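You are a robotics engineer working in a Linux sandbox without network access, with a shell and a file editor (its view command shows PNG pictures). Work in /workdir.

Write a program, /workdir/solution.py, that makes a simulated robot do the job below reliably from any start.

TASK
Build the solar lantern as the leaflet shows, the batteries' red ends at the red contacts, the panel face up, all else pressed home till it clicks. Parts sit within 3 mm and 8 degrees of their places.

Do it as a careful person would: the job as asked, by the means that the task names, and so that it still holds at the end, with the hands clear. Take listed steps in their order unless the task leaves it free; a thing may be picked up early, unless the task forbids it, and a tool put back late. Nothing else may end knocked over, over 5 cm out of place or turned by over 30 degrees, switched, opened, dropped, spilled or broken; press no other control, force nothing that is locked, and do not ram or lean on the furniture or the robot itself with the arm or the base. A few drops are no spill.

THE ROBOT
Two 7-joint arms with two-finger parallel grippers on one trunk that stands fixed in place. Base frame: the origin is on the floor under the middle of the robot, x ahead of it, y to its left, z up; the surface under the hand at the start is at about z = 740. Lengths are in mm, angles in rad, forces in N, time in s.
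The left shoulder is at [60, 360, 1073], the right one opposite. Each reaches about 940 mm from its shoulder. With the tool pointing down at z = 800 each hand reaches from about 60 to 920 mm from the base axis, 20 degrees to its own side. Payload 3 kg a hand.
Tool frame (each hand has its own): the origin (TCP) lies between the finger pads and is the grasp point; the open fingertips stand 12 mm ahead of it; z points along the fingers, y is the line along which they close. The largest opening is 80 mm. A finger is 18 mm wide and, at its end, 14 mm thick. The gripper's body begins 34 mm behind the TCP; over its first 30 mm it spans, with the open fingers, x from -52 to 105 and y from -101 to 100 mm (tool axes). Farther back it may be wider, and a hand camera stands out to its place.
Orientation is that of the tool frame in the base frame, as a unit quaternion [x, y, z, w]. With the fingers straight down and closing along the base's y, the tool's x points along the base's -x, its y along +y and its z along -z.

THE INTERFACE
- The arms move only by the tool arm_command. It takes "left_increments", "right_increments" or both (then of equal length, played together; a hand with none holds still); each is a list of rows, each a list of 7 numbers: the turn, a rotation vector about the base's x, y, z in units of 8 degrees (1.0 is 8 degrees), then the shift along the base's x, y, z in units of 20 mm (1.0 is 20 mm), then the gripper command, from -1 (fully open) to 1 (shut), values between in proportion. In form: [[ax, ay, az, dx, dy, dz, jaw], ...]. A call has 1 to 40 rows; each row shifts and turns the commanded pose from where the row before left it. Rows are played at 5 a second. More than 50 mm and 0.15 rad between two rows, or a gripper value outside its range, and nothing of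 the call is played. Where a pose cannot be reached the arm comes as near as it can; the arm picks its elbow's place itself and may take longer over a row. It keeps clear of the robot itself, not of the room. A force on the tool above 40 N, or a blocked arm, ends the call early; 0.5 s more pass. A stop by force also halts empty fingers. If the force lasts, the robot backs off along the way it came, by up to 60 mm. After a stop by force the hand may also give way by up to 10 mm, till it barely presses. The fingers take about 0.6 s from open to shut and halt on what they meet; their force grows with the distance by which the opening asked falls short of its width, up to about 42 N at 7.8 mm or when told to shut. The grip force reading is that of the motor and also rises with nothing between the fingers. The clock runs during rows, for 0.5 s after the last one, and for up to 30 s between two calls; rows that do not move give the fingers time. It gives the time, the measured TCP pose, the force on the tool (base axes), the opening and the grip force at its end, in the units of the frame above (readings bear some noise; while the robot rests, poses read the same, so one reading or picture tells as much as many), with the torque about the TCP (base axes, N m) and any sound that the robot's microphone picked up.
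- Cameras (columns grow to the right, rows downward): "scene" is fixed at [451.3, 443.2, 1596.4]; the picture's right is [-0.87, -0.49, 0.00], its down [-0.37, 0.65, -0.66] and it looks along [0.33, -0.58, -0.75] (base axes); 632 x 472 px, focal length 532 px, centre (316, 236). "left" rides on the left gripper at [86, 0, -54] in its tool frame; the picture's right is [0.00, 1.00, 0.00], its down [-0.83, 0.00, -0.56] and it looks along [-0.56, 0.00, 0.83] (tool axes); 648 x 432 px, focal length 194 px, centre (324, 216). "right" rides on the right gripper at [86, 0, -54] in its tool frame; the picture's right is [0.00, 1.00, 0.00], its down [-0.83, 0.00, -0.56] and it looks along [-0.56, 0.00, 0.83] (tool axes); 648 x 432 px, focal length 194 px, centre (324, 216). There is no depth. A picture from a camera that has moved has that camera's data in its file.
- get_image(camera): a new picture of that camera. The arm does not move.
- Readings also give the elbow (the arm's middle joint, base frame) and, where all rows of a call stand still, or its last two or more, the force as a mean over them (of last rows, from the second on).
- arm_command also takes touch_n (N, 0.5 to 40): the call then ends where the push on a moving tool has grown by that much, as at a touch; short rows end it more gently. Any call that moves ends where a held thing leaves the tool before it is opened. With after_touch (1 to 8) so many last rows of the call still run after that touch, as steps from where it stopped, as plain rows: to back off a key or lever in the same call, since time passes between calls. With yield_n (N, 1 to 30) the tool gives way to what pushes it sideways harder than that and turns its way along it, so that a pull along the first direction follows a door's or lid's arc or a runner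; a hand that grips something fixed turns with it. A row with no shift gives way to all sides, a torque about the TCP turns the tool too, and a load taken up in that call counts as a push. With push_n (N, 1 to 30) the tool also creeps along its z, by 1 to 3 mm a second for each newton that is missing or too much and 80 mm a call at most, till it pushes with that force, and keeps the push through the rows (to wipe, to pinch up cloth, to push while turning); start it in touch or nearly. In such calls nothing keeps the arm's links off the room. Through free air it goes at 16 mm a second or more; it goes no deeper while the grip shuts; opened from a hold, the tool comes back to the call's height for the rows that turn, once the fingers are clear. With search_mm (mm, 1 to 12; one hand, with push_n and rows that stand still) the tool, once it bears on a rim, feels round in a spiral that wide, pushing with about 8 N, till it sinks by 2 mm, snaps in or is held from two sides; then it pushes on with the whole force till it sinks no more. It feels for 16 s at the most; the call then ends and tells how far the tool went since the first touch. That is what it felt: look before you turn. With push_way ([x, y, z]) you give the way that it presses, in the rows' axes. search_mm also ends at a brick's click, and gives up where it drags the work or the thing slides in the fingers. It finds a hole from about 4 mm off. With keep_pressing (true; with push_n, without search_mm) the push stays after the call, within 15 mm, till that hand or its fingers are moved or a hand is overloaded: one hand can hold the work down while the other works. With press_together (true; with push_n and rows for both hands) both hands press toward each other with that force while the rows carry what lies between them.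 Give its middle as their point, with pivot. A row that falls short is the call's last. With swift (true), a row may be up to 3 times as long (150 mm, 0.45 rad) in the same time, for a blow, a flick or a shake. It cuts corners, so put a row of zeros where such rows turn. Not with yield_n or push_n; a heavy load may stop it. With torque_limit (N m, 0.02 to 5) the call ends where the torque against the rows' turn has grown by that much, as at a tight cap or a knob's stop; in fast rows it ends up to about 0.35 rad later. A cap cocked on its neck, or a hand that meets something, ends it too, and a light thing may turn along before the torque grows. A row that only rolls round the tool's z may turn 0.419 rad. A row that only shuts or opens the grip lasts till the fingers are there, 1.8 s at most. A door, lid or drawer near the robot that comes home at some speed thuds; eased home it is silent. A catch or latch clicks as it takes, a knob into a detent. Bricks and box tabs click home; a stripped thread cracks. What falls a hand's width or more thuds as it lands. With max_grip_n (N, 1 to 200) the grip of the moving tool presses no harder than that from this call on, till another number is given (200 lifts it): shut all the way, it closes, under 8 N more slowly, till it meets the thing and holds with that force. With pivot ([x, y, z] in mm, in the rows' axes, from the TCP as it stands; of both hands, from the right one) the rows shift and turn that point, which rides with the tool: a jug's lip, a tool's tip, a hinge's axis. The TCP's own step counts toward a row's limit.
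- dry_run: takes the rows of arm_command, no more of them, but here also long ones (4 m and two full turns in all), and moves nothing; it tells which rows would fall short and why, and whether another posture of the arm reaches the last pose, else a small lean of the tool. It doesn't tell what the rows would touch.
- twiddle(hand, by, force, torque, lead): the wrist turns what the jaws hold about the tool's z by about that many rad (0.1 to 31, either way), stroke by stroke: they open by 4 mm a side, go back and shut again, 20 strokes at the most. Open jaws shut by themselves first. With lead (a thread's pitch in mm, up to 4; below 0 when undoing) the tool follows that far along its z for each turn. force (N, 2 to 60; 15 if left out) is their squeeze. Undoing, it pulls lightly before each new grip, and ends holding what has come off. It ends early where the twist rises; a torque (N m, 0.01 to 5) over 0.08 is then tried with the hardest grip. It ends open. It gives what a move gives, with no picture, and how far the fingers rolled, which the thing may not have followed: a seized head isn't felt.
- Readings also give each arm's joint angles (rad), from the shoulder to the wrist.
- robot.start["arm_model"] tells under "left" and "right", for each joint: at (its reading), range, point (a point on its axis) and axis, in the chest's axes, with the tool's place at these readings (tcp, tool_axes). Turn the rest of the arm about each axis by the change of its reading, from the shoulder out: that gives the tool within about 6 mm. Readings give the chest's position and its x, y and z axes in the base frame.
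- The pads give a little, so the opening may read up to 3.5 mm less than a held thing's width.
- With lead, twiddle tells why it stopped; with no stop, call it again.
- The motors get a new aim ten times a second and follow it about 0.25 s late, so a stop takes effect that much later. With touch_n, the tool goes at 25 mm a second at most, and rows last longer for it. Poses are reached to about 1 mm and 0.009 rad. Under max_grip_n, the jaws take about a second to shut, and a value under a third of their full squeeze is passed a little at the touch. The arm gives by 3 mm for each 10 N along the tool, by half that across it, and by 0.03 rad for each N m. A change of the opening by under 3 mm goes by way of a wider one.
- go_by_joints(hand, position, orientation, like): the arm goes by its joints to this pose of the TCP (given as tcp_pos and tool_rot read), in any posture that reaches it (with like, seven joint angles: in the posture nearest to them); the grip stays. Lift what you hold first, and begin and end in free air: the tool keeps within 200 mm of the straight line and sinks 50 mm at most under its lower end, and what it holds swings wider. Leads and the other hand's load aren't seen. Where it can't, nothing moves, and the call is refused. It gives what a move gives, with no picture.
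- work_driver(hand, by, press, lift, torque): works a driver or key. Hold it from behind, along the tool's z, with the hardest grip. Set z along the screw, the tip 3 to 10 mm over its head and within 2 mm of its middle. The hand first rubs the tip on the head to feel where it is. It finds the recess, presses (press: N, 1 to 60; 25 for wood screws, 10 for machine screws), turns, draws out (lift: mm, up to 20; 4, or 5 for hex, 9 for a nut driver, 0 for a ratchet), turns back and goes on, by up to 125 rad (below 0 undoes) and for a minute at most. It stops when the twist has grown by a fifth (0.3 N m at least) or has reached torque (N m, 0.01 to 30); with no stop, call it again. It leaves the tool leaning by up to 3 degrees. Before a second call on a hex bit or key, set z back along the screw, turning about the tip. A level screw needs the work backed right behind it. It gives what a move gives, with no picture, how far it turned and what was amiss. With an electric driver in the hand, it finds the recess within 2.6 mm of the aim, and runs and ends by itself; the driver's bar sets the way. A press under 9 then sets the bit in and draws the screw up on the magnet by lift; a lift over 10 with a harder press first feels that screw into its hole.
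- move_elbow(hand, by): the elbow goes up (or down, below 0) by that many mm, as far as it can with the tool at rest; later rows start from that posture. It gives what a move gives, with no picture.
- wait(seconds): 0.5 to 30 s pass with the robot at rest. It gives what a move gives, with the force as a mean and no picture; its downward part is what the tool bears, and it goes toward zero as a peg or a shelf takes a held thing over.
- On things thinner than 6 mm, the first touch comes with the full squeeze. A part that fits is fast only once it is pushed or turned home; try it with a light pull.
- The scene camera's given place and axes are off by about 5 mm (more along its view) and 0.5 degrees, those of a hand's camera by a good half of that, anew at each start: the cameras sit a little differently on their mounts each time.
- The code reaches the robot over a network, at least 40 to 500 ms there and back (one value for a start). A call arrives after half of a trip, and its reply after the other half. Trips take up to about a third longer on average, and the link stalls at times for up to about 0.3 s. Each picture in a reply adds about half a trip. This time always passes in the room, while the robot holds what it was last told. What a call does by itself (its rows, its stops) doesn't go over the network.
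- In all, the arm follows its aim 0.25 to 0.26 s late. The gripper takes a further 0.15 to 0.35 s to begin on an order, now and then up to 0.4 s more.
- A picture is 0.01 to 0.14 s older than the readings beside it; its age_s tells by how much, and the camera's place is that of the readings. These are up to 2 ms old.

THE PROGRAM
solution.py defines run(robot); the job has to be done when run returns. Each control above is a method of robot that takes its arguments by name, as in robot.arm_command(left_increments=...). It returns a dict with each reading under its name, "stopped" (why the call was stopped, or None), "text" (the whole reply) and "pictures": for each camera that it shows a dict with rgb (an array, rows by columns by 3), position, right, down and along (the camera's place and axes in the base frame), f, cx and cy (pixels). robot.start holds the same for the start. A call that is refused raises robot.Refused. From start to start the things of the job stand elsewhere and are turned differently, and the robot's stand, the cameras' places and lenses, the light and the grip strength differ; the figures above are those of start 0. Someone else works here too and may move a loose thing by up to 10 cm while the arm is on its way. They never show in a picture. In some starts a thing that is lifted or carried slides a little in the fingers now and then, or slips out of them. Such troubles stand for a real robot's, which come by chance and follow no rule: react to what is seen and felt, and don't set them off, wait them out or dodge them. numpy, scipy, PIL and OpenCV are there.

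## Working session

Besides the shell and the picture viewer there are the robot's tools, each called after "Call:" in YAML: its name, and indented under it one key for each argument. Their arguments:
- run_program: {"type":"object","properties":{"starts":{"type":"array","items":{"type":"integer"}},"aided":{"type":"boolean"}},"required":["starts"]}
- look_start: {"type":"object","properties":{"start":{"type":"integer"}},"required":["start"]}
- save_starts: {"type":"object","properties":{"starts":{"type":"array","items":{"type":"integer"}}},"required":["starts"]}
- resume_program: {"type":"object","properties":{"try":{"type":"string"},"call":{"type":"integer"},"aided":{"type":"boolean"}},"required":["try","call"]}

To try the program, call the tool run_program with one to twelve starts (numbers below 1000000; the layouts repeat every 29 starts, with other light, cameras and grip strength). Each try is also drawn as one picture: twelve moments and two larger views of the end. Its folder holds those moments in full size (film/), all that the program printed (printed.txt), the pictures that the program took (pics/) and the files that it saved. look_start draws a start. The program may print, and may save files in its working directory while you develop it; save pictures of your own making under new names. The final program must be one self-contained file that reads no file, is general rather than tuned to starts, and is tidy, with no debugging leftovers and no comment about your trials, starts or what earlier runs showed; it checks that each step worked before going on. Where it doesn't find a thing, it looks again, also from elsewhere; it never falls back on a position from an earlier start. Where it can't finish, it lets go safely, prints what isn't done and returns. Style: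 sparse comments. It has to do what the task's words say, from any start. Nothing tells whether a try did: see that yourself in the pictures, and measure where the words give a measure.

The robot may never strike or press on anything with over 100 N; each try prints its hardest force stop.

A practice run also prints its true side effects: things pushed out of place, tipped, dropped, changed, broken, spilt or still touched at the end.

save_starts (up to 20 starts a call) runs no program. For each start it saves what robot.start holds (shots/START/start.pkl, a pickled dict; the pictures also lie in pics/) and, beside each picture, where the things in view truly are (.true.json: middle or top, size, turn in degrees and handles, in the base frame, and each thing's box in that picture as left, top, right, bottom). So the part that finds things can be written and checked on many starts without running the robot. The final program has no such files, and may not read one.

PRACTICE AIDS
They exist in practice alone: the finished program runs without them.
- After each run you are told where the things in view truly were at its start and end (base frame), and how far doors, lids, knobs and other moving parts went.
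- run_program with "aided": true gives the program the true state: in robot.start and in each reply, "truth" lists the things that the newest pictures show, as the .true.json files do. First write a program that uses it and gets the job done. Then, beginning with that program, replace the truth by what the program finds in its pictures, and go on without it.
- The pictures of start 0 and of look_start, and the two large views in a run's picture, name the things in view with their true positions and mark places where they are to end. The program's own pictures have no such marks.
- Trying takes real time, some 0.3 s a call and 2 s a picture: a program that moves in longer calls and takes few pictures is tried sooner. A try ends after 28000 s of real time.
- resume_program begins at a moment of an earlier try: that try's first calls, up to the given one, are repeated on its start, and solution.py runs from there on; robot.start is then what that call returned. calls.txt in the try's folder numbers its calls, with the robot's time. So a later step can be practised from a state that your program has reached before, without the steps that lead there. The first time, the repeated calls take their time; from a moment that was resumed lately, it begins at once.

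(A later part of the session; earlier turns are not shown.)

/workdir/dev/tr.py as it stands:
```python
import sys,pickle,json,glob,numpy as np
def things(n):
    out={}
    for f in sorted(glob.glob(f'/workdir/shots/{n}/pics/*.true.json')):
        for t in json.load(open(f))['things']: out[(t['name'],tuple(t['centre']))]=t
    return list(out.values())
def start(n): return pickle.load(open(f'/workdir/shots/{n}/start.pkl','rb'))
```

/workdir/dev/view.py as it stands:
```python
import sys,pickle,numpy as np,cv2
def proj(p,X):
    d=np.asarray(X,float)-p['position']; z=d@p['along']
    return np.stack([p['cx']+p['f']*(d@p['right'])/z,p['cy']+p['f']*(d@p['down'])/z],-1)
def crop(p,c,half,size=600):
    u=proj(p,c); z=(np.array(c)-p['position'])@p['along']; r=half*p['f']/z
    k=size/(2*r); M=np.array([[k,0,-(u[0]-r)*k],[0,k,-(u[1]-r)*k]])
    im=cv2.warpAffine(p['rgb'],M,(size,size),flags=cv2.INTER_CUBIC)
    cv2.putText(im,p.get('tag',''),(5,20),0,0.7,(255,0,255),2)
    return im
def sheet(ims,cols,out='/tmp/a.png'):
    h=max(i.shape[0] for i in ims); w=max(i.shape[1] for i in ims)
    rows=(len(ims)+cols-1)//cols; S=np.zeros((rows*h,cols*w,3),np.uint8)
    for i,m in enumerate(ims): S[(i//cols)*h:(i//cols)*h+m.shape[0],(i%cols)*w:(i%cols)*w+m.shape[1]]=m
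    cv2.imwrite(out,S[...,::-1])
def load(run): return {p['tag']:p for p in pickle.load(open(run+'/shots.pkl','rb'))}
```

```bash
cd /workdir && cat build.sh && wc -l src/*.py && cat src/c_vision.py
```

```text
#!/bin/bash
cd /workdir
cat src/[a-y]_*.py > solution.py
if [ "$1" != final ]; then echo "_EXTRA = [n for n in ('calibrate', 'approach', 'take', 'carry', 'insert', 'fill', 'deliver', 'thumb', 'rake', 'search', 'confirm', 'recover', 'put_back', 'fasten', 'hand_over', 'receive') if hasattr(Job, n)]" >> solution.py; cat dev/debug.py >> solution.py; [ -n "$1" ] && cat "$1" >> solution.py; fi
python3 -c "import solution" && wc -l solution.py
  183 src/a_geom.py
  120 src/b_shapes.py
  469 src/c_vision.py
  182 src/d_arm.py
  226 src/e_plan.py
  688 src/f_job.py
 1868 total


# ---------------------------------------------------------------- seeing

MOUNT = pose((86, 0, -54), (0, -34.25, 0)) @ spin(90)
LAST_ROW = 358
FLAT = (20, 20, 0.01, 0.01, 0.01, 20)
STILL = np.zeros((1, 3))


def ramp(v, lo, hi):
    return np.clip((v - lo) / (hi - lo), 0, 1)


class Camera:
    """What is learnt of a hand's camera: the error of its mount and the table's tint in it."""

    def __init__(self):
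        self.fix, self.offset, self.count, self.tint = np.eye(4), np.zeros(3), 0, None


class Picture:
    def __init__(self, camera, shot, tcp, robot):
        self.camera, self.robot, self.f = camera, robot, shot['f']
        self.centre = np.array([shot['cx'], shot['cy']]) - 0.5
        self.given = pose(shot['position'])
        axes = np.stack([shot['right'], shot['down'], shot['along']], 1)
        self.given[:3, :3] = Rotation.from_matrix(axes).as_matrix()
        camera.count += 1
        camera.offset += (tcp - (self.given @ inv(MOUNT))[:3, 3] - camera.offset) / camera.count
        self.image = cv2.GaussianBlur(shot['rgb'][:LAST_ROW, :, :3].astype(np.float32), (0, 0), 0.6)
        self.size = np.array(self.image.shape[1::-1])
        self.maps = self.colour_maps()

    @property
    def T(self):
        T = self.given @ self.camera.fix
        T[:3, 3] += self.camera.offset
        return T

    @property
    def eye(self):
        return self.T[:3, 3]

    def project(self, points):
        q = apply(inv(self.T), points)
        return q[..., :2] / np.maximum(q[..., 2:], 1) * self.f + self.centre

    def rays(self, uv):
        return np.c_[(uv - self.centre) / self.f, np.ones(len(uv))] @ self.T[:3, :3].T

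    def inside(self, uv, margin=0):
        return ((uv >= margin) & (uv <= self.size - 1 - margin)).all(-1)

    def colour_maps(self):
        """How far each pixel is of each colour, judged against the table's own colour."""
        log = np.log(self.image + 4)
        tone = np.stack([log[..., 0] - log[..., 1], log[..., 2] - log[..., 1]], -1)
        light = log.mean(2)
        x, y = np.mgrid[545:900:6, -520:320:6].reshape(2, -1)
        uv = self.project(np.c_[x, y, 0 * x + TABLE])
        u, v = np.round(uv[self.inside(uv)]).astype(int).T
        if self.camera.tint is None:
            self.camera.tint = np.median(tone[v, u], 0)
        tint, level = self.camera.tint, np.median(light)
        for _ in range(3):
            wood = np.linalg.norm(tone[v, u] - tint, axis=1) < 0.04
            if wood.sum() > 50:
                tint, level = np.median(tone[v, u][wood], 0), np.median(light[v, u][wood])
        a, b = np.moveaxis(tone - tint, 2, 0)
        maps = np.zeros((ANY + 1,) + a.shape, np.float32)
        maps[GREEN] = ramp(-a, 0.13, 0.28) * ramp(-b, -0.14, -0.04)
        maps[GOLD] = ramp(-b, 0.1, 0.3) * ramp(a, -0.2, -0.05) * ramp(-b - a, -0.1, 0.05)
        maps[RED] = ramp(a, 0.15, 0.4) * (1 - maps[GOLD])
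        maps[BLUE] = ramp(b, 0.2, 0.3) * ramp(-a, 0.06, 0.12)
        plain = 1 - maps.max(0)
        maps[DARK] = plain * ramp(level - light, 0.45, 0.8)
        maps[PALE] = plain * ramp(b, 0.035, 0.075) * ramp(light - level, -1.1, -0.7)
        maps[WOOD] = np.clip(1 - maps.sum(0), 0, 1)
        return maps

    def read(self, colours, points):
        uv = self.project(points)
        u, v = np.moveaxis(np.clip(np.round(uv), 0, self.size - 1).astype(int), -1, 0)
        return np.where(self.inside(uv), self.maps[colours, v, u], 0.4)

    def hidden(self, points, others):
        return (self.robot.grown(2) + others.grown(0.7)).cast(self.eye, points)[0] < 0.99


def likeness(solids, key, pictures, others, shifts=STILL, count=800):
    """How well the colours agree with the solids at each shift, and how much of them is in view."""
    agree, area = np.zeros((ANY + 1, len(shifts))), np.zeros(ANY + 1)
    share = 0
    for pic in pictures:
        eye = pic.eye
        uv = pic.project(solids.grown(5).corners())
        lo, hi = np.maximum(uv.min(0), -250), np.minimum(uv.max(0), pic.size + 250)
        if (hi < np.maximum(lo + 2, 0)).any() or (lo > pic.size).any():
            continue
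        step = max(1.0, np.sqrt((hi - lo).prod() / count))
        uv = np.mgrid[lo[0]:hi[0]:step, lo[1]:hi[1]:step].reshape(2, -1).T
        rays = pic.rays(uv)
        outer = solids.grown(5).cast(eye, eye + rays)[0]
        uv, rays, outer = (a[np.isfinite(outer)] for a in (uv, rays, outer))
        depth, colour = solids.cast(eye, eye + rays)
        colour[(colour == BLUE) & (unit(rays)[:, 2] > -0.35)] = ANY  # glass mirrors the room at a low angle
        skin = np.isfinite(depth)
        points = eye + rays * np.where(skin, depth, outer)[:, None]
        seen = pic.inside(uv) & ~pic.hidden(points, others)
        halo = seen & np.isinf(solids.grown(1).cast(eye, points)[0]) & ~np.isin(others.cast(eye, points)[1], (key, ANY))
        share = max(share, (seen & skin).sum() / max(skin.sum(), 1))
        use = seen & skin & (colour != ANY) | halo
        values = pic.read(np.where(skin, colour, key)[use], points[use] + shifts[:, None])
        for c in np.unique(colour[use]):
            agree[c] += values[:, colour[use] == c].sum(1) * step ** 2
            area[c] += (colour[use] == c).sum() * step ** 2
    if not area[1:].any():
        return np.zeros(len(shifts)), 0
    mean = agree / np.maximum(area, 1e-9)[:, None]
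    weight = np.sqrt(area[1:])
    return weight @ mean[1:] / weight.sum() * (1 - 0.8 * mean[WOOD]), share


def outline(solids, eye, step):
    """Points and directions along the solids' edges, and along the rods' sides as the eye sees them."""
    points, ways = [], []
    for T, half, is_rod in zip(solids.T, solids.half, solids.rod):
        if is_rod:
            a = np.linspace(0, 2 * np.pi, int(np.clip(2 * np.pi * half[0] / step, 8, 24)), endpoint=False)
            for end in (1, -1) if half[2] > 0.5 else (1,):
                points.append(apply(T, np.c_[np.cos(a), np.sin(a), 0 * a + end] * half))
                ways.append(np.c_[-np.sin(a), np.cos(a), 0 * a] @ T[:3, :3].T)
            o = (eye - T[:3, 3]) @ T[:3, :3]
            a = np.arctan2(o[1], o[0]) + np.array([1, -1]) * np.arccos(min(1, half[0] / (np.hypot(*o[:2]) + 1e-9)))
            lines = [(2, np.c_[np.cos(a), np.sin(a), 0 * a])]
        else:
            lines = [(k, np.insert(SIGNS, k, 0, axis=1)) for k in range(3)]
        for k, starts in lines:
            along = np.linspace(-1, 1, int(min(2 * half[k] / step + 0.65, 30)) + 2)[1:-1]
            q = (starts[:, None] + along[:, None] * np.eye(3)[k]).reshape(-1, 3)
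            points.append(apply(T, q * half))
            ways.append(np.tile(T[:3, k], (len(q), 1)))
    return np.concatenate(points), np.concatenate(ways)


def clear_edges(solids, pic, others):
    """The edge points that the picture should show plainly, their normals in it, and on which side the open air is."""
    eye = pic.eye
    points, ways = outline(solids, eye, 3.5 * np.linalg.norm(solids.T[0, :3, 3] - eye) / pic.f)
    uv = pic.project(points)
    keep = pic.inside(uv, 5) & (solids.grown(-0.04).cast(eye, points)[0] > 0.9995) & ~pic.hidden(points, others)
    points, ways, uv = points[keep], ways[keep], uv[keep]
    normals = unit(pic.project(points + 0.1 * ways) - uv)[:, ::-1] * (1, -1)
    depth = apply(inv(pic.T), points)[:, 2:]
    (t1, c1), (t2, c2), (_, w1), (_, w2) = (
        solids.cast(eye, eye + pic.rays(uv + s * normals) * depth) for s in (0.8, -0.8, 3.5, -3.5))
    crease = (np.abs(1 / t1 + 1 / t2 - 2) > 0.4 / pic.f) & (w1 == c1) & (w2 == c2) & (c1 != WOOD)
    keep = (c1 != c2) | crease
    return points[keep], uv[keep], normals[keep], (1.0 * np.isinf(t1) - np.isinf(t2))[keep]


def find_edges(pic, uv, normals, radius):
    """The offset along each normal to a strong edge near by, and that edge's strength."""
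    s = np.arange(-radius - 1, radius + 1.01, 0.25)
    profile = 0
    for side in (-0.7, 0, 0.7):
        q = uv[:, None] + s[:, None] * normals[:, None] + side * (normals[:, None, ::-1] * (1, -1))
        profile = profile + cv2.remap(pic.image, q.astype(np.float32), None, cv2.INTER_CUBIC) / 3
    slope, s = np.linalg.norm(profile[:, 4:] - profile[:, :-4], axis=2), s[2:-2]
    peak = np.zeros(slope.shape, bool)
    peak[:, 1:-1] = (slope[:, 1:-1] >= slope[:, 2:]) & (slope[:, 1:-1] > slope[:, :-2])
    i = np.clip((slope * peak * np.exp(-0.5 * (s / radius) ** 2)).argmax(1), 1, len(s) - 2)
    k = np.arange(len(uv))
    a, b, c = slope[k, i - 1], slope[k, i], slope[k, i + 1]
    return s[i] + 0.25 * np.clip(0.5 * (a - c) / (a - 2 * b + c - 1e-9), -1, 1), b * peak[k, i]


def fit(things, pictures, others, spread=FLAT, frame=None, camera=None, radii=(4, 2.5, 1.5, 1.5), leeway=1e-3):
    """Moves the things (and corrects the camera, if given) till their edges match the pictures.

    spread tells how far a thing may shift and turn along the frame's axes and about its origin.
    With leeway it may seem a little fatter or nearer in each picture, so that depth comes from crossing views.
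    """
    n = 6 * len(things)
    prior = 1 / np.r_[np.tile(spread, len(things)), (3, 3, 3, 0.6, 0.6, 0.6) if camera else np.full(6, 1e-3),
                      leeway * np.tile((0.5, 0.03), len(pictures))] ** 2
    gone = np.zeros(len(prior))
    if camera:
        gone[n:n + 6] = np.r_[camera.fix[:3, 3], turn_between(np.eye(4), camera.fix)]
    axes = np.eye(3) if frame is None else frame[:3, :3]
    for radius in radii:
        pivots = [t.middle() if frame is None else frame[:3, 3] for t in things]
        rows, offsets = [np.zeros((0, len(prior)))], [np.zeros(0)]
        for (k, thing), (j, pic) in itertools.product(enumerate(things), enumerate(pictures)):
            screens = join(t.solids() for t in things if t is not thing) + others
            points, uv, normals, air = clear_edges(thing.solids(), pic, screens)
            if not len(points):
                continue
            offset, strength = find_edges(pic, uv, normals, radius)
            q = apply(inv(pic.T), points)
            g = np.c_[normals, -(normals * q[:, :2]).sum(1) / q[:, 2]] * pic.f / q[:, 2:]
            way = g @ pic.T[:3, :3].T
            J = np.zeros((len(q), len(prior)))
            J[:, 6 * k:6 * k + 6] = np.c_[way @ axes, np.radians(np.cross(points - pivots[k], way) @ axes)]
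            J[:, n:n + 6] = -np.c_[g, np.radians(np.cross(q, g))]
            J[:, n + 6 + 2 * j:n + 8 + 2 * j] = np.c_[air, way @ (thing.middle() - pic.eye)]
            rows.append(J[strength > 6])
            offsets.append(offset[strength > 6])
        J, offset, step = np.vstack(rows), np.concatenate(offsets), np.zeros(len(prior))
        for scale in (radius, radius / 2, radius / 3, radius / 4, radius / 4):
            weighted = J.T / (1 + ((offset - J @ step) / scale) ** 2)
            step = np.linalg.solve(weighted @ J + np.diag(prior), weighted @ offset - prior * gone)
        gone[:n + 6] += step[:n + 6]
        for thing, pivot, x in zip(things, pivots, step[:n].reshape(-1, 6)):
            thing.put(shifted(turned(thing.T, axes @ x[3:], pivot), axes @ x[:3]))
        if camera:
            camera.fix = camera.fix @ pose(step[n:n + 3], step[n + 3:n + 6])


def edges_met(solids, pictures, others):
    """The share of the edges that the pictures show where they should be."""
    met = []
    for pic in pictures:
        _, uv, normals, _ = clear_edges(solids, pic, others)
        if len(uv):
            offset, strength = find_edges(pic, uv, normals, 1.5)
            met += list((np.abs(offset) < 0.8) & (strength > 6))
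    return sum(met) / max(len(met), 12)


def square(reach, step):
    g = np.arange(-round(reach / step), round(reach / step) + 1) * step
    return np.array([(x, y, 0.0) for x in g for y in g])


def cube(reach, step):
    return np.concatenate([square(reach, step) + dz * UP for dz in np.unique(square(reach, step))])


def best_near(thing, guesses, pictures, others, shifts, rays=800):
    """The likeness and pose of the best match among the guesses and their shifts."""
    best = (0, guesses[0])
    for guess in guesses:
        score, share = likeness(thing.solids(guess), thing.kind.key, pictures, others, shifts, rays)
        score = score * min(1, share / 0.5) - 1e-4 * np.linalg.norm(shifts, axis=1)
        if score.max() > best[0]:
            best = (score.max(), shifted(guess, shifts[score.argmax()]))
    return best


def settle(thing, pictures, others, reach=8, spread=FLAT):
    """Fits a thing that is about where it is thought to be; returns how sure the match is."""
    yaws = (0, -4, 4, -8, 8) if thing.kind.period or thing.T[2, 2] < 0.5 else (0,)
    guesses = [turned(thing.T, yaw * UP, thing.middle()) for yaw in yaws]
    thing.put(best_near(thing, guesses, pictures, others, square(reach, reach / 5))[1])
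    fit([thing], pictures, others, spread)
    score, share = likeness(thing.solids(), thing.kind.key, pictures, others)
    return score[0] * min(1, share / 0.3) * min(1, 0.4 + edges_met(thing.solids(), pictures, others))


def sureness(thing, pictures, others):
    """How well a thing's colours and edges agree with the pictures; each that shows enough of it counts alike."""
    solids = thing.solids()
    scores, shares = zip(*(likeness(solids, thing.kind.key, [pic], others) for pic in pictures))
    scores = [(score[0] + edges_met(solids, [pic], others)) / 2 for score, pic in zip(scores, pictures)]
    return np.average(scores, weights=np.minimum(shares, 0.3) + 1e-6)


def in_fingers(part, holder, width, pictures, others):
    """Fits a held part, which may have slid or swung between the pads; returns how sure the match is."""
    axes, before, rough = holder[:3, :3], part.T, []
    pads = box(DARK, 9, width / 2, (-6, 12)).moved(holder)
    coarse, fine = (square(*size)[:, (0, 2, 1)] @ axes.T for size in ((14, 14), (7, 1.75)))
    for swing, slide in itertools.product(np.arange(-30, 31, 3 if part.kind is POST else 7.5), coarse):
        T = shifted(turned(before, swing * axes[:, 1], holder[:3, 3]), slide)
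        solids = part.solids(T)
        score = sum(likeness(solids, part.kind.key, [pic], others, fine, 250)[0] for pic in pictures)
        T = shifted(T, fine[score.argmax()])
        rough.append((score.max() * (part.solids(T).gap(pads) < 1), T))
    best = (-1, before)
    for T in [before] + [T for _, T in sorted(rough, key=lambda r: -r[0])[:5]]:
        part.put(T)
        for _ in range(1 if T is before else 2):
            fit([part], pictures, others, (1.5, 0.7, 1.5, 0.4, 2, 0.4), holder, leeway=1)
        sure = sureness(part, pictures, others) + 0.04 * (T is before)
        if sure > best[0] and (T is before or part.solids().gap(pads) < 0):
            best = (sure, part.T)
    part.put(best[1])
    return best[0]


def on_table(points):
    return (np.abs(points[..., :2] - (790, -100)) < (270, 520)).all(-1)


def seeds(colour, height, pictures, others, cell=50):
    """Places where unexplained pixels of a colour lie, each with the picture that shows most of them."""
    found = {}
    for pic in pictures:
        v, u = np.nonzero(pic.maps[colour, ::2, ::2] > 0.5)
        rays = pic.rays(2.0 * np.c_[u, v])
        rays = rays[rays[:, 2] < -0.25]
        points = pic.eye + rays * ((height - pic.eye[2]) / rays[:, 2:])
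        points = points[on_table(points)]
        t, behind = others.grown(4).cast(pic.eye, points)
        clear = np.isinf(pic.robot.grown(3).cast(pic.eye, points)[0])
        points = points[(t > 0.95) & ~np.isin(behind, (colour, ANY)) & clear]
        cells, counts = np.unique(np.round(points[:, :2] / cell).astype(int), axis=0, return_counts=True)
        for c, count in zip(map(tuple, cells), counts):
            if count >= 3 and count > found.get(c, (0,))[0]:
                found[c] = (count, pic)
    return [(np.array(c) * cell, pic) for c, (_, pic) in found.items()]


def hunt(thing, lies, pictures, others, reach=np.inf):
    """Looks near its old place for a thing that lies in one of the given ways; returns how sure the find is."""
    rough, old = [], thing.middle()
    for T in lies:
        period = thing.kind.period if T[2, 2] > 0.5 else 360
        solids = thing.solids(T)
        spot = solids.T[solids.colour == thing.kind.hint, :3, 3].mean(0)
        for place, pic in seeds(thing.kind.hint, spot[2], pictures, others):
            if np.linalg.norm(place - old[:2]) > reach + 90:
                continue
            guesses = [pose(np.r_[place, spot[2]], yaw * UP) @ shifted(T, -spot) for yaw in range(0, period or 1, 15)]
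            rough.append(best_near(thing, guesses, [pic], NOTHING, square(35, 7), 300) + (pic,))
    best, tried = (0, thing.T), []
    for score, T, pic in sorted(rough, key=lambda r: -r[0]):
        if len(tried) == 6 or score < 0.2:
            break
        if any(np.abs(T - other)[:3].max() < 0.1 for other in tried) or thing.solids(T).gap(others) < -12:
            continue
        tried.append(T)
        thing.put(T)
        settle(thing, [pic], others)
        sure = settle(thing, pictures, others, reach=4)
        if sure > best[0] and thing.solids().gap(others) > -4 and np.linalg.norm(thing.middle() - old) < reach:
            best = (sure, thing.T)
    thing.put(best[1])
    return best[0]


def strays(kind, pictures, others):
    """Places where the pictures agree on a part's colours, unexplained by known things; the likeliest first."""
    points = np.mgrid[520:1040:5, -600:420:5, TABLE + 2:TABLE + 160:5].reshape(3, -1).T
    votes, colours = np.zeros(len(points)), np.setdiff1d((kind.solids + kind.back).colour, ANY)
    for pic in pictures:
        uv = np.mgrid[0:pic.size[0]:2, 0:pic.size[1]:2].reshape(2, -1).T
        rays, known = pic.rays(uv), others.grown(1) + pic.robot.grown(3)
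        depth, colour = map(np.concatenate, zip(*(known.cast(pic.eye, pic.eye + r) for r in np.array_split(rays, 60))))
        table = (rays[:, 2] < 0) & on_table(pic.eye + rays * (TABLE - pic.eye[2]) / (rays[:, 2:] + 1e-9))
        vote = np.full(len(uv), -0.7)
        for c in colours:
            shown = cv2.dilate(pic.maps[c], np.ones((3, 3)))[uv[:, 1], uv[:, 0]] > 0.5
            expected = np.isin(colour, (c, ANY)) | ~table & np.isinf(depth)
            expected = cv2.dilate(expected.reshape((pic.size + 1) // 2).astype(np.uint8), np.ones((3, 3))).ravel()
            vote[shown] = np.maximum(vote, (1 - expected) * (1 if c == kind.hint else 0.7))[shown]
        q, away = pic.project(points), apply(inv(pic.T), points)[:, 2]
        seen = np.nonzero(pic.inside(q, 1) & (away > 20))[0]
        pixel = (np.round(q[seen] / 2) @ ((pic.size[1] + 1) // 2, 1)).astype(int)
        votes[seen] += vote[pixel] * (away[seen] < depth[pixel] + 3)
    points, votes, places = points[votes > 1.2], votes[votes > 1.2] ** 3, []
    size = np.linalg.norm(np.ptp(kind.solids.corners(), axis=0)) / 2
    while len(points) and len(places) < 3:
        tops = points[np.argsort(-votes)[:2000:max(1, min(len(points), 2000) // 100)]]
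        near = np.linalg.norm(tops[:, None] - points, axis=2) < size
        near = near[(near @ votes).argmax()]
        places.append(np.average(points[near], axis=0, weights=votes[near]))
        far = np.linalg.norm(points - places[-1], axis=1) > size + 10
        points, votes = points[far & ~near], votes[far & ~near]
    return places


def attitudes(kind):
    """Turns all round, about 15 degrees apart, without those that look alike."""
    rolls = range(0, 90, 15) if kind.period in (90, 180) else [0]
    for lean in range(0, 91 if kind is POST else 181, 15):
        for yaw in np.linspace(0, 360, max(1, round(24 * np.sin(np.radians(lean)))), endpoint=False):
            T = spin(yaw) @ pose(turn=(0, lean, 0))
            yield from [T @ inv(ON_SIDE)] if kind is BATTERY else (T @ spin(roll) for roll in rolls)


def tumbled(part, place, guesses, pictures, others):
    """Finds how a part lies about a place, in any attitude or as guessed; returns how sure the find is."""
    def room(T):
        gap = min(part.solids(T).gap(others, 10), part.solids(T).lowest() - TABLE)
        nested = T[2, 2] > 0.9 and any(distance(T, guess) < 20 for guess in guesses)
        return max(gap, 0) if nested else gap

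    middle = inv(pose(apply(inv(part.T), part.middle())))
    turns = [np.zeros(3), *np.eye(3), *-np.eye(3)]
    poses = [pose(place) @ T @ middle for T in attitudes(part.kind)]
    ranked = [best_near(part, [T], pictures, others, cube(18, 6), 120) for T in poses]
    for count, size in ((40, 9), (20, 6), (12, 4), (8, 2)):
        ranked.sort(key=lambda r: 0.4 * ramp(-room(r[1]), size / 2, size / 2 + 12) - r[0])
        ranked = [best_near(part, [turned(T, size * turn, (T @ inv(middle))[:3, 3]) for turn in turns],
                            pictures, others, cube(size, size / 2), 300) for _, T in ranked[:count]]
    best = (0, part.T)
    for T in guesses + [T for _, T in ranked]:
        part.put(T)
        for _ in range(2):
            fit([part], pictures, others, (3, 3, 3, 4, 4, 4), leeway=0.5)
        flat = turned(part.T, np.degrees(np.cross(UP, part.T[:3, 2])), part.middle())
        if part.T[2, 2] < -0.995 and abs(part.solids(flat).lowest() - TABLE) < 2.5:
            part.put(raised(flat, TABLE - part.solids(flat).lowest()))
            fit([part], pictures, others)
        sure = sureness(part, pictures, others) - 0.3 * ramp(room(part.T), 2, 8) - 0.6 * ramp(-room(part.T), 2, 8)
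        if part.kind is PANEL and part.T[2, 2] < 0 and part.solids().lowest() > TABLE + 12:
            sure -= 0.5  # its back looks just like the lantern's green
        if sure > best[0]:
            best = (sure, part.T)
    part.put(best[1])
    return best[0]


def read_lines(panel, pictures):
    """Turns the panel's pose by a quarter if the bright lines on its face run the other way."""
    grid, contrast = square(17, 0.5) + 3 * UP, np.zeros(2)
    for pic in pictures:
        face = cv2.remap(pic.image.mean(2), pic.project(apply(panel.T, grid)).astype(np.float32).reshape(69, 69, 2),
                         None, cv2.INTER_LINEAR)
        contrast += [np.median(np.abs(np.diff(np.median(face, axis)))) for axis in (0, 1)]
    if contrast[0] > contrast[1]:
        panel.put(panel.T @ spin(90))


def taper(end, pictures):
    """Over what length a post's colour fades out at one end, as seen from the side: longer at its pointed top."""
    along, across = np.mgrid[-5:14:0.5, -7:7.1:0.5][..., None]
    lengths, weights = [3.0], [1e-9]
    for pic in pictures:
        ray = end[:3, 3] - pic.eye
        side = np.cross(end[:3, 2], unit(ray))
        uv = pic.project(end[:3, 3] + along * end[:3, 2] + across * unit(side))
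        if pic.inside(uv).all():
            _, green, blue = cv2.split(cv2.remap(pic.image, uv.astype(np.float32), None, cv2.INTER_CUBIC))
            yellow = (green - blue) / (green + 4)
            width = np.maximum(yellow - np.median(yellow[:3]), 0).sum(1)
            width /= width[-8:].mean() + 1e-9
            lengths.append((ramp(width, 0.1, 0.3) * ramp(-width, -0.9, -0.7)).sum() / 2)
            weights.append((side @ side) ** 3 / (ray @ ray) * (width[-8:].min() > 0.5))
    return np.average(lengths, weights=weights)


def read_point(post, guesses, pictures):
    """Turns the post's pose end for end if its point is at the other end."""
    axis = post.T[:3, 2]
    known = [G[:3, 2] @ axis for G in guesses
             if abs(G[:3, 2] @ axis) > 0.9 and np.linalg.norm(apply(G, 59 * UP) - post.middle()) < 30]
    if known[0] < 0 if known else taper(post.T, pictures) > taper(post.T @ OTHER_END, pictures):
        post.put(post.T @ OTHER_END)


def find_leaflet(pictures):
    """The leaflet stands at the back and faces the robot; its lower border shows against the table."""
    def wood(T, inset, shifts):
        border = ([(x, 0, inset) for x in range(-195, 196, 26)]
                  + [(side * (210 - inset), 0, z) for side in (1, -1) for z in range(20, 100, 10)])
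        return sum(pic.read(WOOD, apply(T @ EASEL, border) + shifts[:, None]).sum(1) for pic in pictures)

    best = pose((950, -80, TABLE), (0, 0, -90))
    for reach, step, turn in ((240, 16, 30), (20, 4, 5), (5, 1, 1)):
        shifts, inset = square(reach, step), max(step, 3)
        guesses = [best @ spin(yaw) for yaw in np.linspace(-turn, turn, 13)]
        scores = np.array([wood(T, -inset, shifts) - wood(T, inset, shifts) for T in guesses])
        i, j = np.unravel_index(scores.argmax(), scores.shape)
        best = shifted(guesses[i], shifts[j])
    return Thing(LEAFLET, best)
```

```bash
cd /workdir && cat dev/pvtest.py && cat dev/pvset.py && cat dev/lib.py
```

```text
exec(open('/workdir/dev/lib.py').read())
import sys
from multiprocessing import Pool
def load(c):
    P=[rebuild(s) for s in c['shots']]; p=P[0]
    for q,g in zip(P,c['given']): q.given=g
    [t for t in p.things if t.kind is FOOT][0].put(c['foot']); p.held.put(c['nominal'])
    return P,p,p.held,oth(p,p.held)
def one(c):
    P,p,part,o=load(c); T0=part.T
    r=in_fingers(part,p.tool,44,P,o)
    d=p.tool[:3,:3].T@(part.T-T0)[:3,3]; a=p.tool[:3,:3].T@turn_between(T0,part.T)
    br=[(likeness(part.solids(),BLUE,[q],o)[0][0],edges_met(part.solids(),[q],o)) for q in P]
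    tr=[t for t in c['shots'][1]['truth'] or c['shots'][0]['truth'] or [] if t['name']=='lantern solar panel']
    e=(p.tool[:3,:3].T@(apply(part.T,(0,0,1.5))-tr[0]['centre']),tr[0]['tilt']) if tr else None
    return c['run'],c['k'],r,d,a,np.ravel(br),e
if __name__=='__main__':
    C=pickle.load(open('/tmp/pvset.pkl','rb'))
    R=Pool(2).map(one,C); pickle.dump(R,open('/tmp/pvres.pkl','wb'))
    print('sure',np.percentile([r[2] for r in R],[0,10,50,90]),'parts',np.mean([r[5] for r in R],0))
    print('d',np.median([r[3] for r in R],0),np.std([r[3] for r in R],0),'a',np.std([r[4] for r in R],0))
    E=np.array([r[6][0] for r in R if r[6]]); print('err',len(E),E.mean(0),E.std(0))
    for r in R:
        if np.linalg.norm(r[3])>2.5 or np.linalg.norm(r[4])>3 or r[2]<0.5: print(*r[:2],round(r[2],2),*r[3:])
exec(open('/workdir/dev/lib.py').read())
import glob,os
out=[]
for d in sorted(glob.glob('/workdir/runs/0[34]*_start*')):
    run=os.path.basename(d)
    if int(run[:3])<33 or int(run[:3]) in (43,44,45) or not os.path.exists(d+'/shots.pkl'): continue
    S=shots(run); k=0; lastcall=-99; first=None
    for i,s in enumerate(S[:-1]):
        n=S[i+1]; h=[t for t in s['things'] if t[3]]
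        if not h: first=None
        if h and h[0][0]=='solar panel' and s['tag'].split('_')[1] in('deliver','insert') and n['call']==s['call']+1 and n['cam']!=s['cam'] and h[0][1][2,3]>860:
            tl=tool_of(s['state'],s['cam'])
            if first is None: first=inv(tl)@h[0][1]; k=0
            if k<2 and np.linalg.norm(h[0][1][:2,3]-[t for t in s['things'] if t[0]=='foot'][0][1][:2,3])<20:
                P=[rebuild(s),rebuild(n)]; p=P[0]; job=mkjob(p); it=iter(P); job.look=lambda arm: next(it)
                try: job.view_lantern([0,1])
                except Trouble: continue
                out.append(dict(run=run,i=i,k=k,shots=[s,n],given=[q.given for q in P],foot=job.foot.T,nominal=tl@first))
            k+=1
pickle.dump(out,open('/tmp/pvset.pkl','wb')); print(len(out))
import sys,time; sys.path.insert(0,'/workdir/dev')
import glob
for f in sorted(glob.glob('/workdir/src/[a-y]_*.py')): exec(compile(open(f).read(),f,'exec'))
from view import sheet,crop
from tr import *
np.set_printoptions(suppress=True,precision=2,linewidth=200)
NAMES={'lantern foot':FOOT,'lantern solar panel':PANEL,'red-ended battery':BATTERY,'lamp unit':LAMP,'opal shade':SHADE,'corner post':POST,'lantern roof':ROOF,'panel frame':FRAME,'post holder':HOLDER,'parts rest':REST,'leaflet':LEAFLET}
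def tool_of(s,h):
    T=pose(s[h+'_tcp_pos']); T[:3,:3]=Rotation.from_quat(s[h+'_tool_rot']).as_matrix(); return T
def picture(cam,shot,s,h):
    p=Picture(cam,shot,np.array(s[h+'_tcp_pos']),join(gripper(s[k+'_grip_width']).moved(tool_of(s,k)) for k in HANDS)[np.arange(18)!=(7 if h=='left' else 16)]); p.rgb=shot['rgb']; return p
def yaw_of(T): return np.degrees(np.arctan2(T[1,0],T[0,0]))
def draw(pic,things,others=NOTHING,c=None,half=None,size=500,k=2,tag=''):
    if c is None: o=np.zeros(2); im=cv2.resize(pic.rgb,None,fx=k,fy=k,interpolation=cv2.INTER_CUBIC); sh=.5
    else:
        u=pic.project(np.array(c)[None])[0]; r=half*pic.f/apply(inv(pic.T),c)[2]; k=size/2/r; o=u-r; sh=0
        im=cv2.warpAffine(pic.rgb,np.array([[k,0,-o[0]*k],[0,k,-o[1]*k]]),(size,size),flags=cv2.INTER_CUBIC)
    for t in things:
        P,uv,n,_=clear_edges(t.solids(),pic,others+join(x.solids() for x in things if x is not t))
        for q in (uv+sh-o)*k-sh: cv2.circle(im,(int(q[0]*16),int(q[1]*16)),16,(255,0,255),-1,cv2.LINE_AA,4)
    cv2.putText(im,tag,(5,20),0,0.6,(255,0,255),2)
    return im
KINDS={k.name:k for k in NAMES.values()}
def shots(run):
    S=pickle.load(open(f'/workdir/runs/{run}/shots.pkl','rb')); return S
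def rebuild(s):
    s=dict(s); s['rgb']=cv2.imdecode(s['rgb'],cv2.IMREAD_UNCHANGED)
    cam=Camera(); cam.tint=s['tint']; p=picture(cam,s,s['state'],s['cam']); cam.fix=s['fix'].copy(); cam.offset=s['offset'].copy(); cam.count=50
    p.robot=gripper(s['state'][s['cam']+'_grip_width']).moved(tool_of(s['state'],s['cam']))[:-2]+join(gripper(s['state'][k+'_grip_width']).moved(tool_of(s['state'],k)) for k in HANDS if k!=s['cam'])
    p.tag=s['tag']; p.truth=s['truth']; p.tool=tool_of(s['state'],s['cam']); p.state=s['state']
    p.things=[Thing(KINDS[n],T.copy()) for n,T,c,h in s['things']]; p.held=None
    for t,(n,T,c,h) in zip(p.things,s['things']):
        if c is not None: t.ride(p.things[c])
        if h: p.held=t
    return p
def oth(p,*ths):
    out=[t for th in ths for t in th.family()]
    return join(t.kind.solids.moved(t.T) for t in p.things if t not in out)
def near(p,kind,to=None):
    to=p.tool[:3,3] if to is None else to
    return min((t for t in p.things if t.kind is kind),key=lambda t:np.linalg.norm(t.middle()[:2]-to[:2]))
def dims(make,par,groups,free_pose=(1,1,0,0,0,1),radii=(4,3,2,1.5,1.5,1.5),quiet=False):
    """groups: list of [T, [(pic,others),...], free_pose?]; fits par and each T."""
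    keys=list(par); par=dict(par)
    for radius in radii:
        S0=make(par); dS=[make({**par,k:par[k]+.01}) for k in keys]; rows=[]; offs=[]; n=len(keys)+6*len(groups)
        for gi,g in enumerate(groups):
            T=g[0]
            for pic,others in g[1]:
                W=S0.moved(T); P,uv,N,_=clear_edges(W,pic,others)
                if not len(P): continue
                q=np.einsum('mji,mnj->mni',W.T[:,:3,:3],P[None]-W.T[:,None,:3,3])/W.half[:,None]
                aq=np.abs(q); srt=np.sort(aq,2)
                rad=np.hypot(q[...,0],q[...,1])
                e=np.where(W.rod[:,None],np.abs(rad-1)+np.maximum(aq[...,2]-1,0)*5,np.abs(srt[...,2]-1)+np.abs(srt[...,1]-1))
                own=e.argmin(0); qq=q[own,np.arange(len(P))]
                off,st=find_edges(pic,uv,N,radius)
                c=apply(inv(pic.T),P); gg=np.c_[N,-(N*c[:,:2]).sum(1)/c[:,2]]*pic.f/c[:,2:]; way=gg@pic.T[:3,:3].T
                J=np.zeros((len(P),n))
                for k,S in enumerate(dS):
                    M=S.moved(T); P2=np.einsum('nij,nj->ni',M.T[own,:3,:3],qq*M.half[own])+M.T[own,:3,3]
                    J[:,k]=((P2-P)/.01*way).sum(1)
                J[:,len(keys)+6*gi:len(keys)+6*gi+6]=np.c_[way,np.radians(np.cross(P-T[:3,3],way))]*np.array(g[2] if len(g)>2 else free_pose)
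                rows.append(J[st>6]); offs.append(off[st>6])
        J=np.vstack(rows); off=np.concatenate(offs); x=np.zeros(n)
        for sc in (radius,radius/2,radius/3,radius/4,radius/4):
            Wt=J.T/(1+((off-J@x)/sc)**2); H=Wt@J+np.eye(n)*.5; x=np.linalg.solve(H,Wt@off)
        for k,key in enumerate(keys): par[key]+=x[k]
        for gi,g in enumerate(groups):
            d=x[len(keys)+6*gi:][:6]; g[0]=shifted(turned(g[0],d[3:],g[0][:3,3]),d[:3])
    sd=np.sqrt(np.diag(np.linalg.inv(H)))*.4
    print('med',np.median(abs(off-J@x)).round(2),len(off),' '.join(f'{k}={par[k]:.2f}±{s:.2f}' for k,s in zip(keys,sd)))
    if not quiet:
        for g in groups: print('   ',g[0][:3,3],round(yaw_of(g[0]),1))
    return par
class FakeRobot:
    class Refused(Exception): pass
    def __init__(s,st): s.start=st
    def dry_run(s,**k): return {'text':'ok'}
def mkjob(p):
    job=Job(FakeRobot(p.state)); job.things=p.things; job.foot=next(t for t in p.things if t.kind is FOOT); job.park=lambda arm:None
    used=[inv(job.foot.T)@t.T for t in job.foot.load]
    job.steps=[s for s in STEPS if not any(np.linalg.norm(s[1][:3,3]-u[:3,3])<1 for u in used)]
    return job
```

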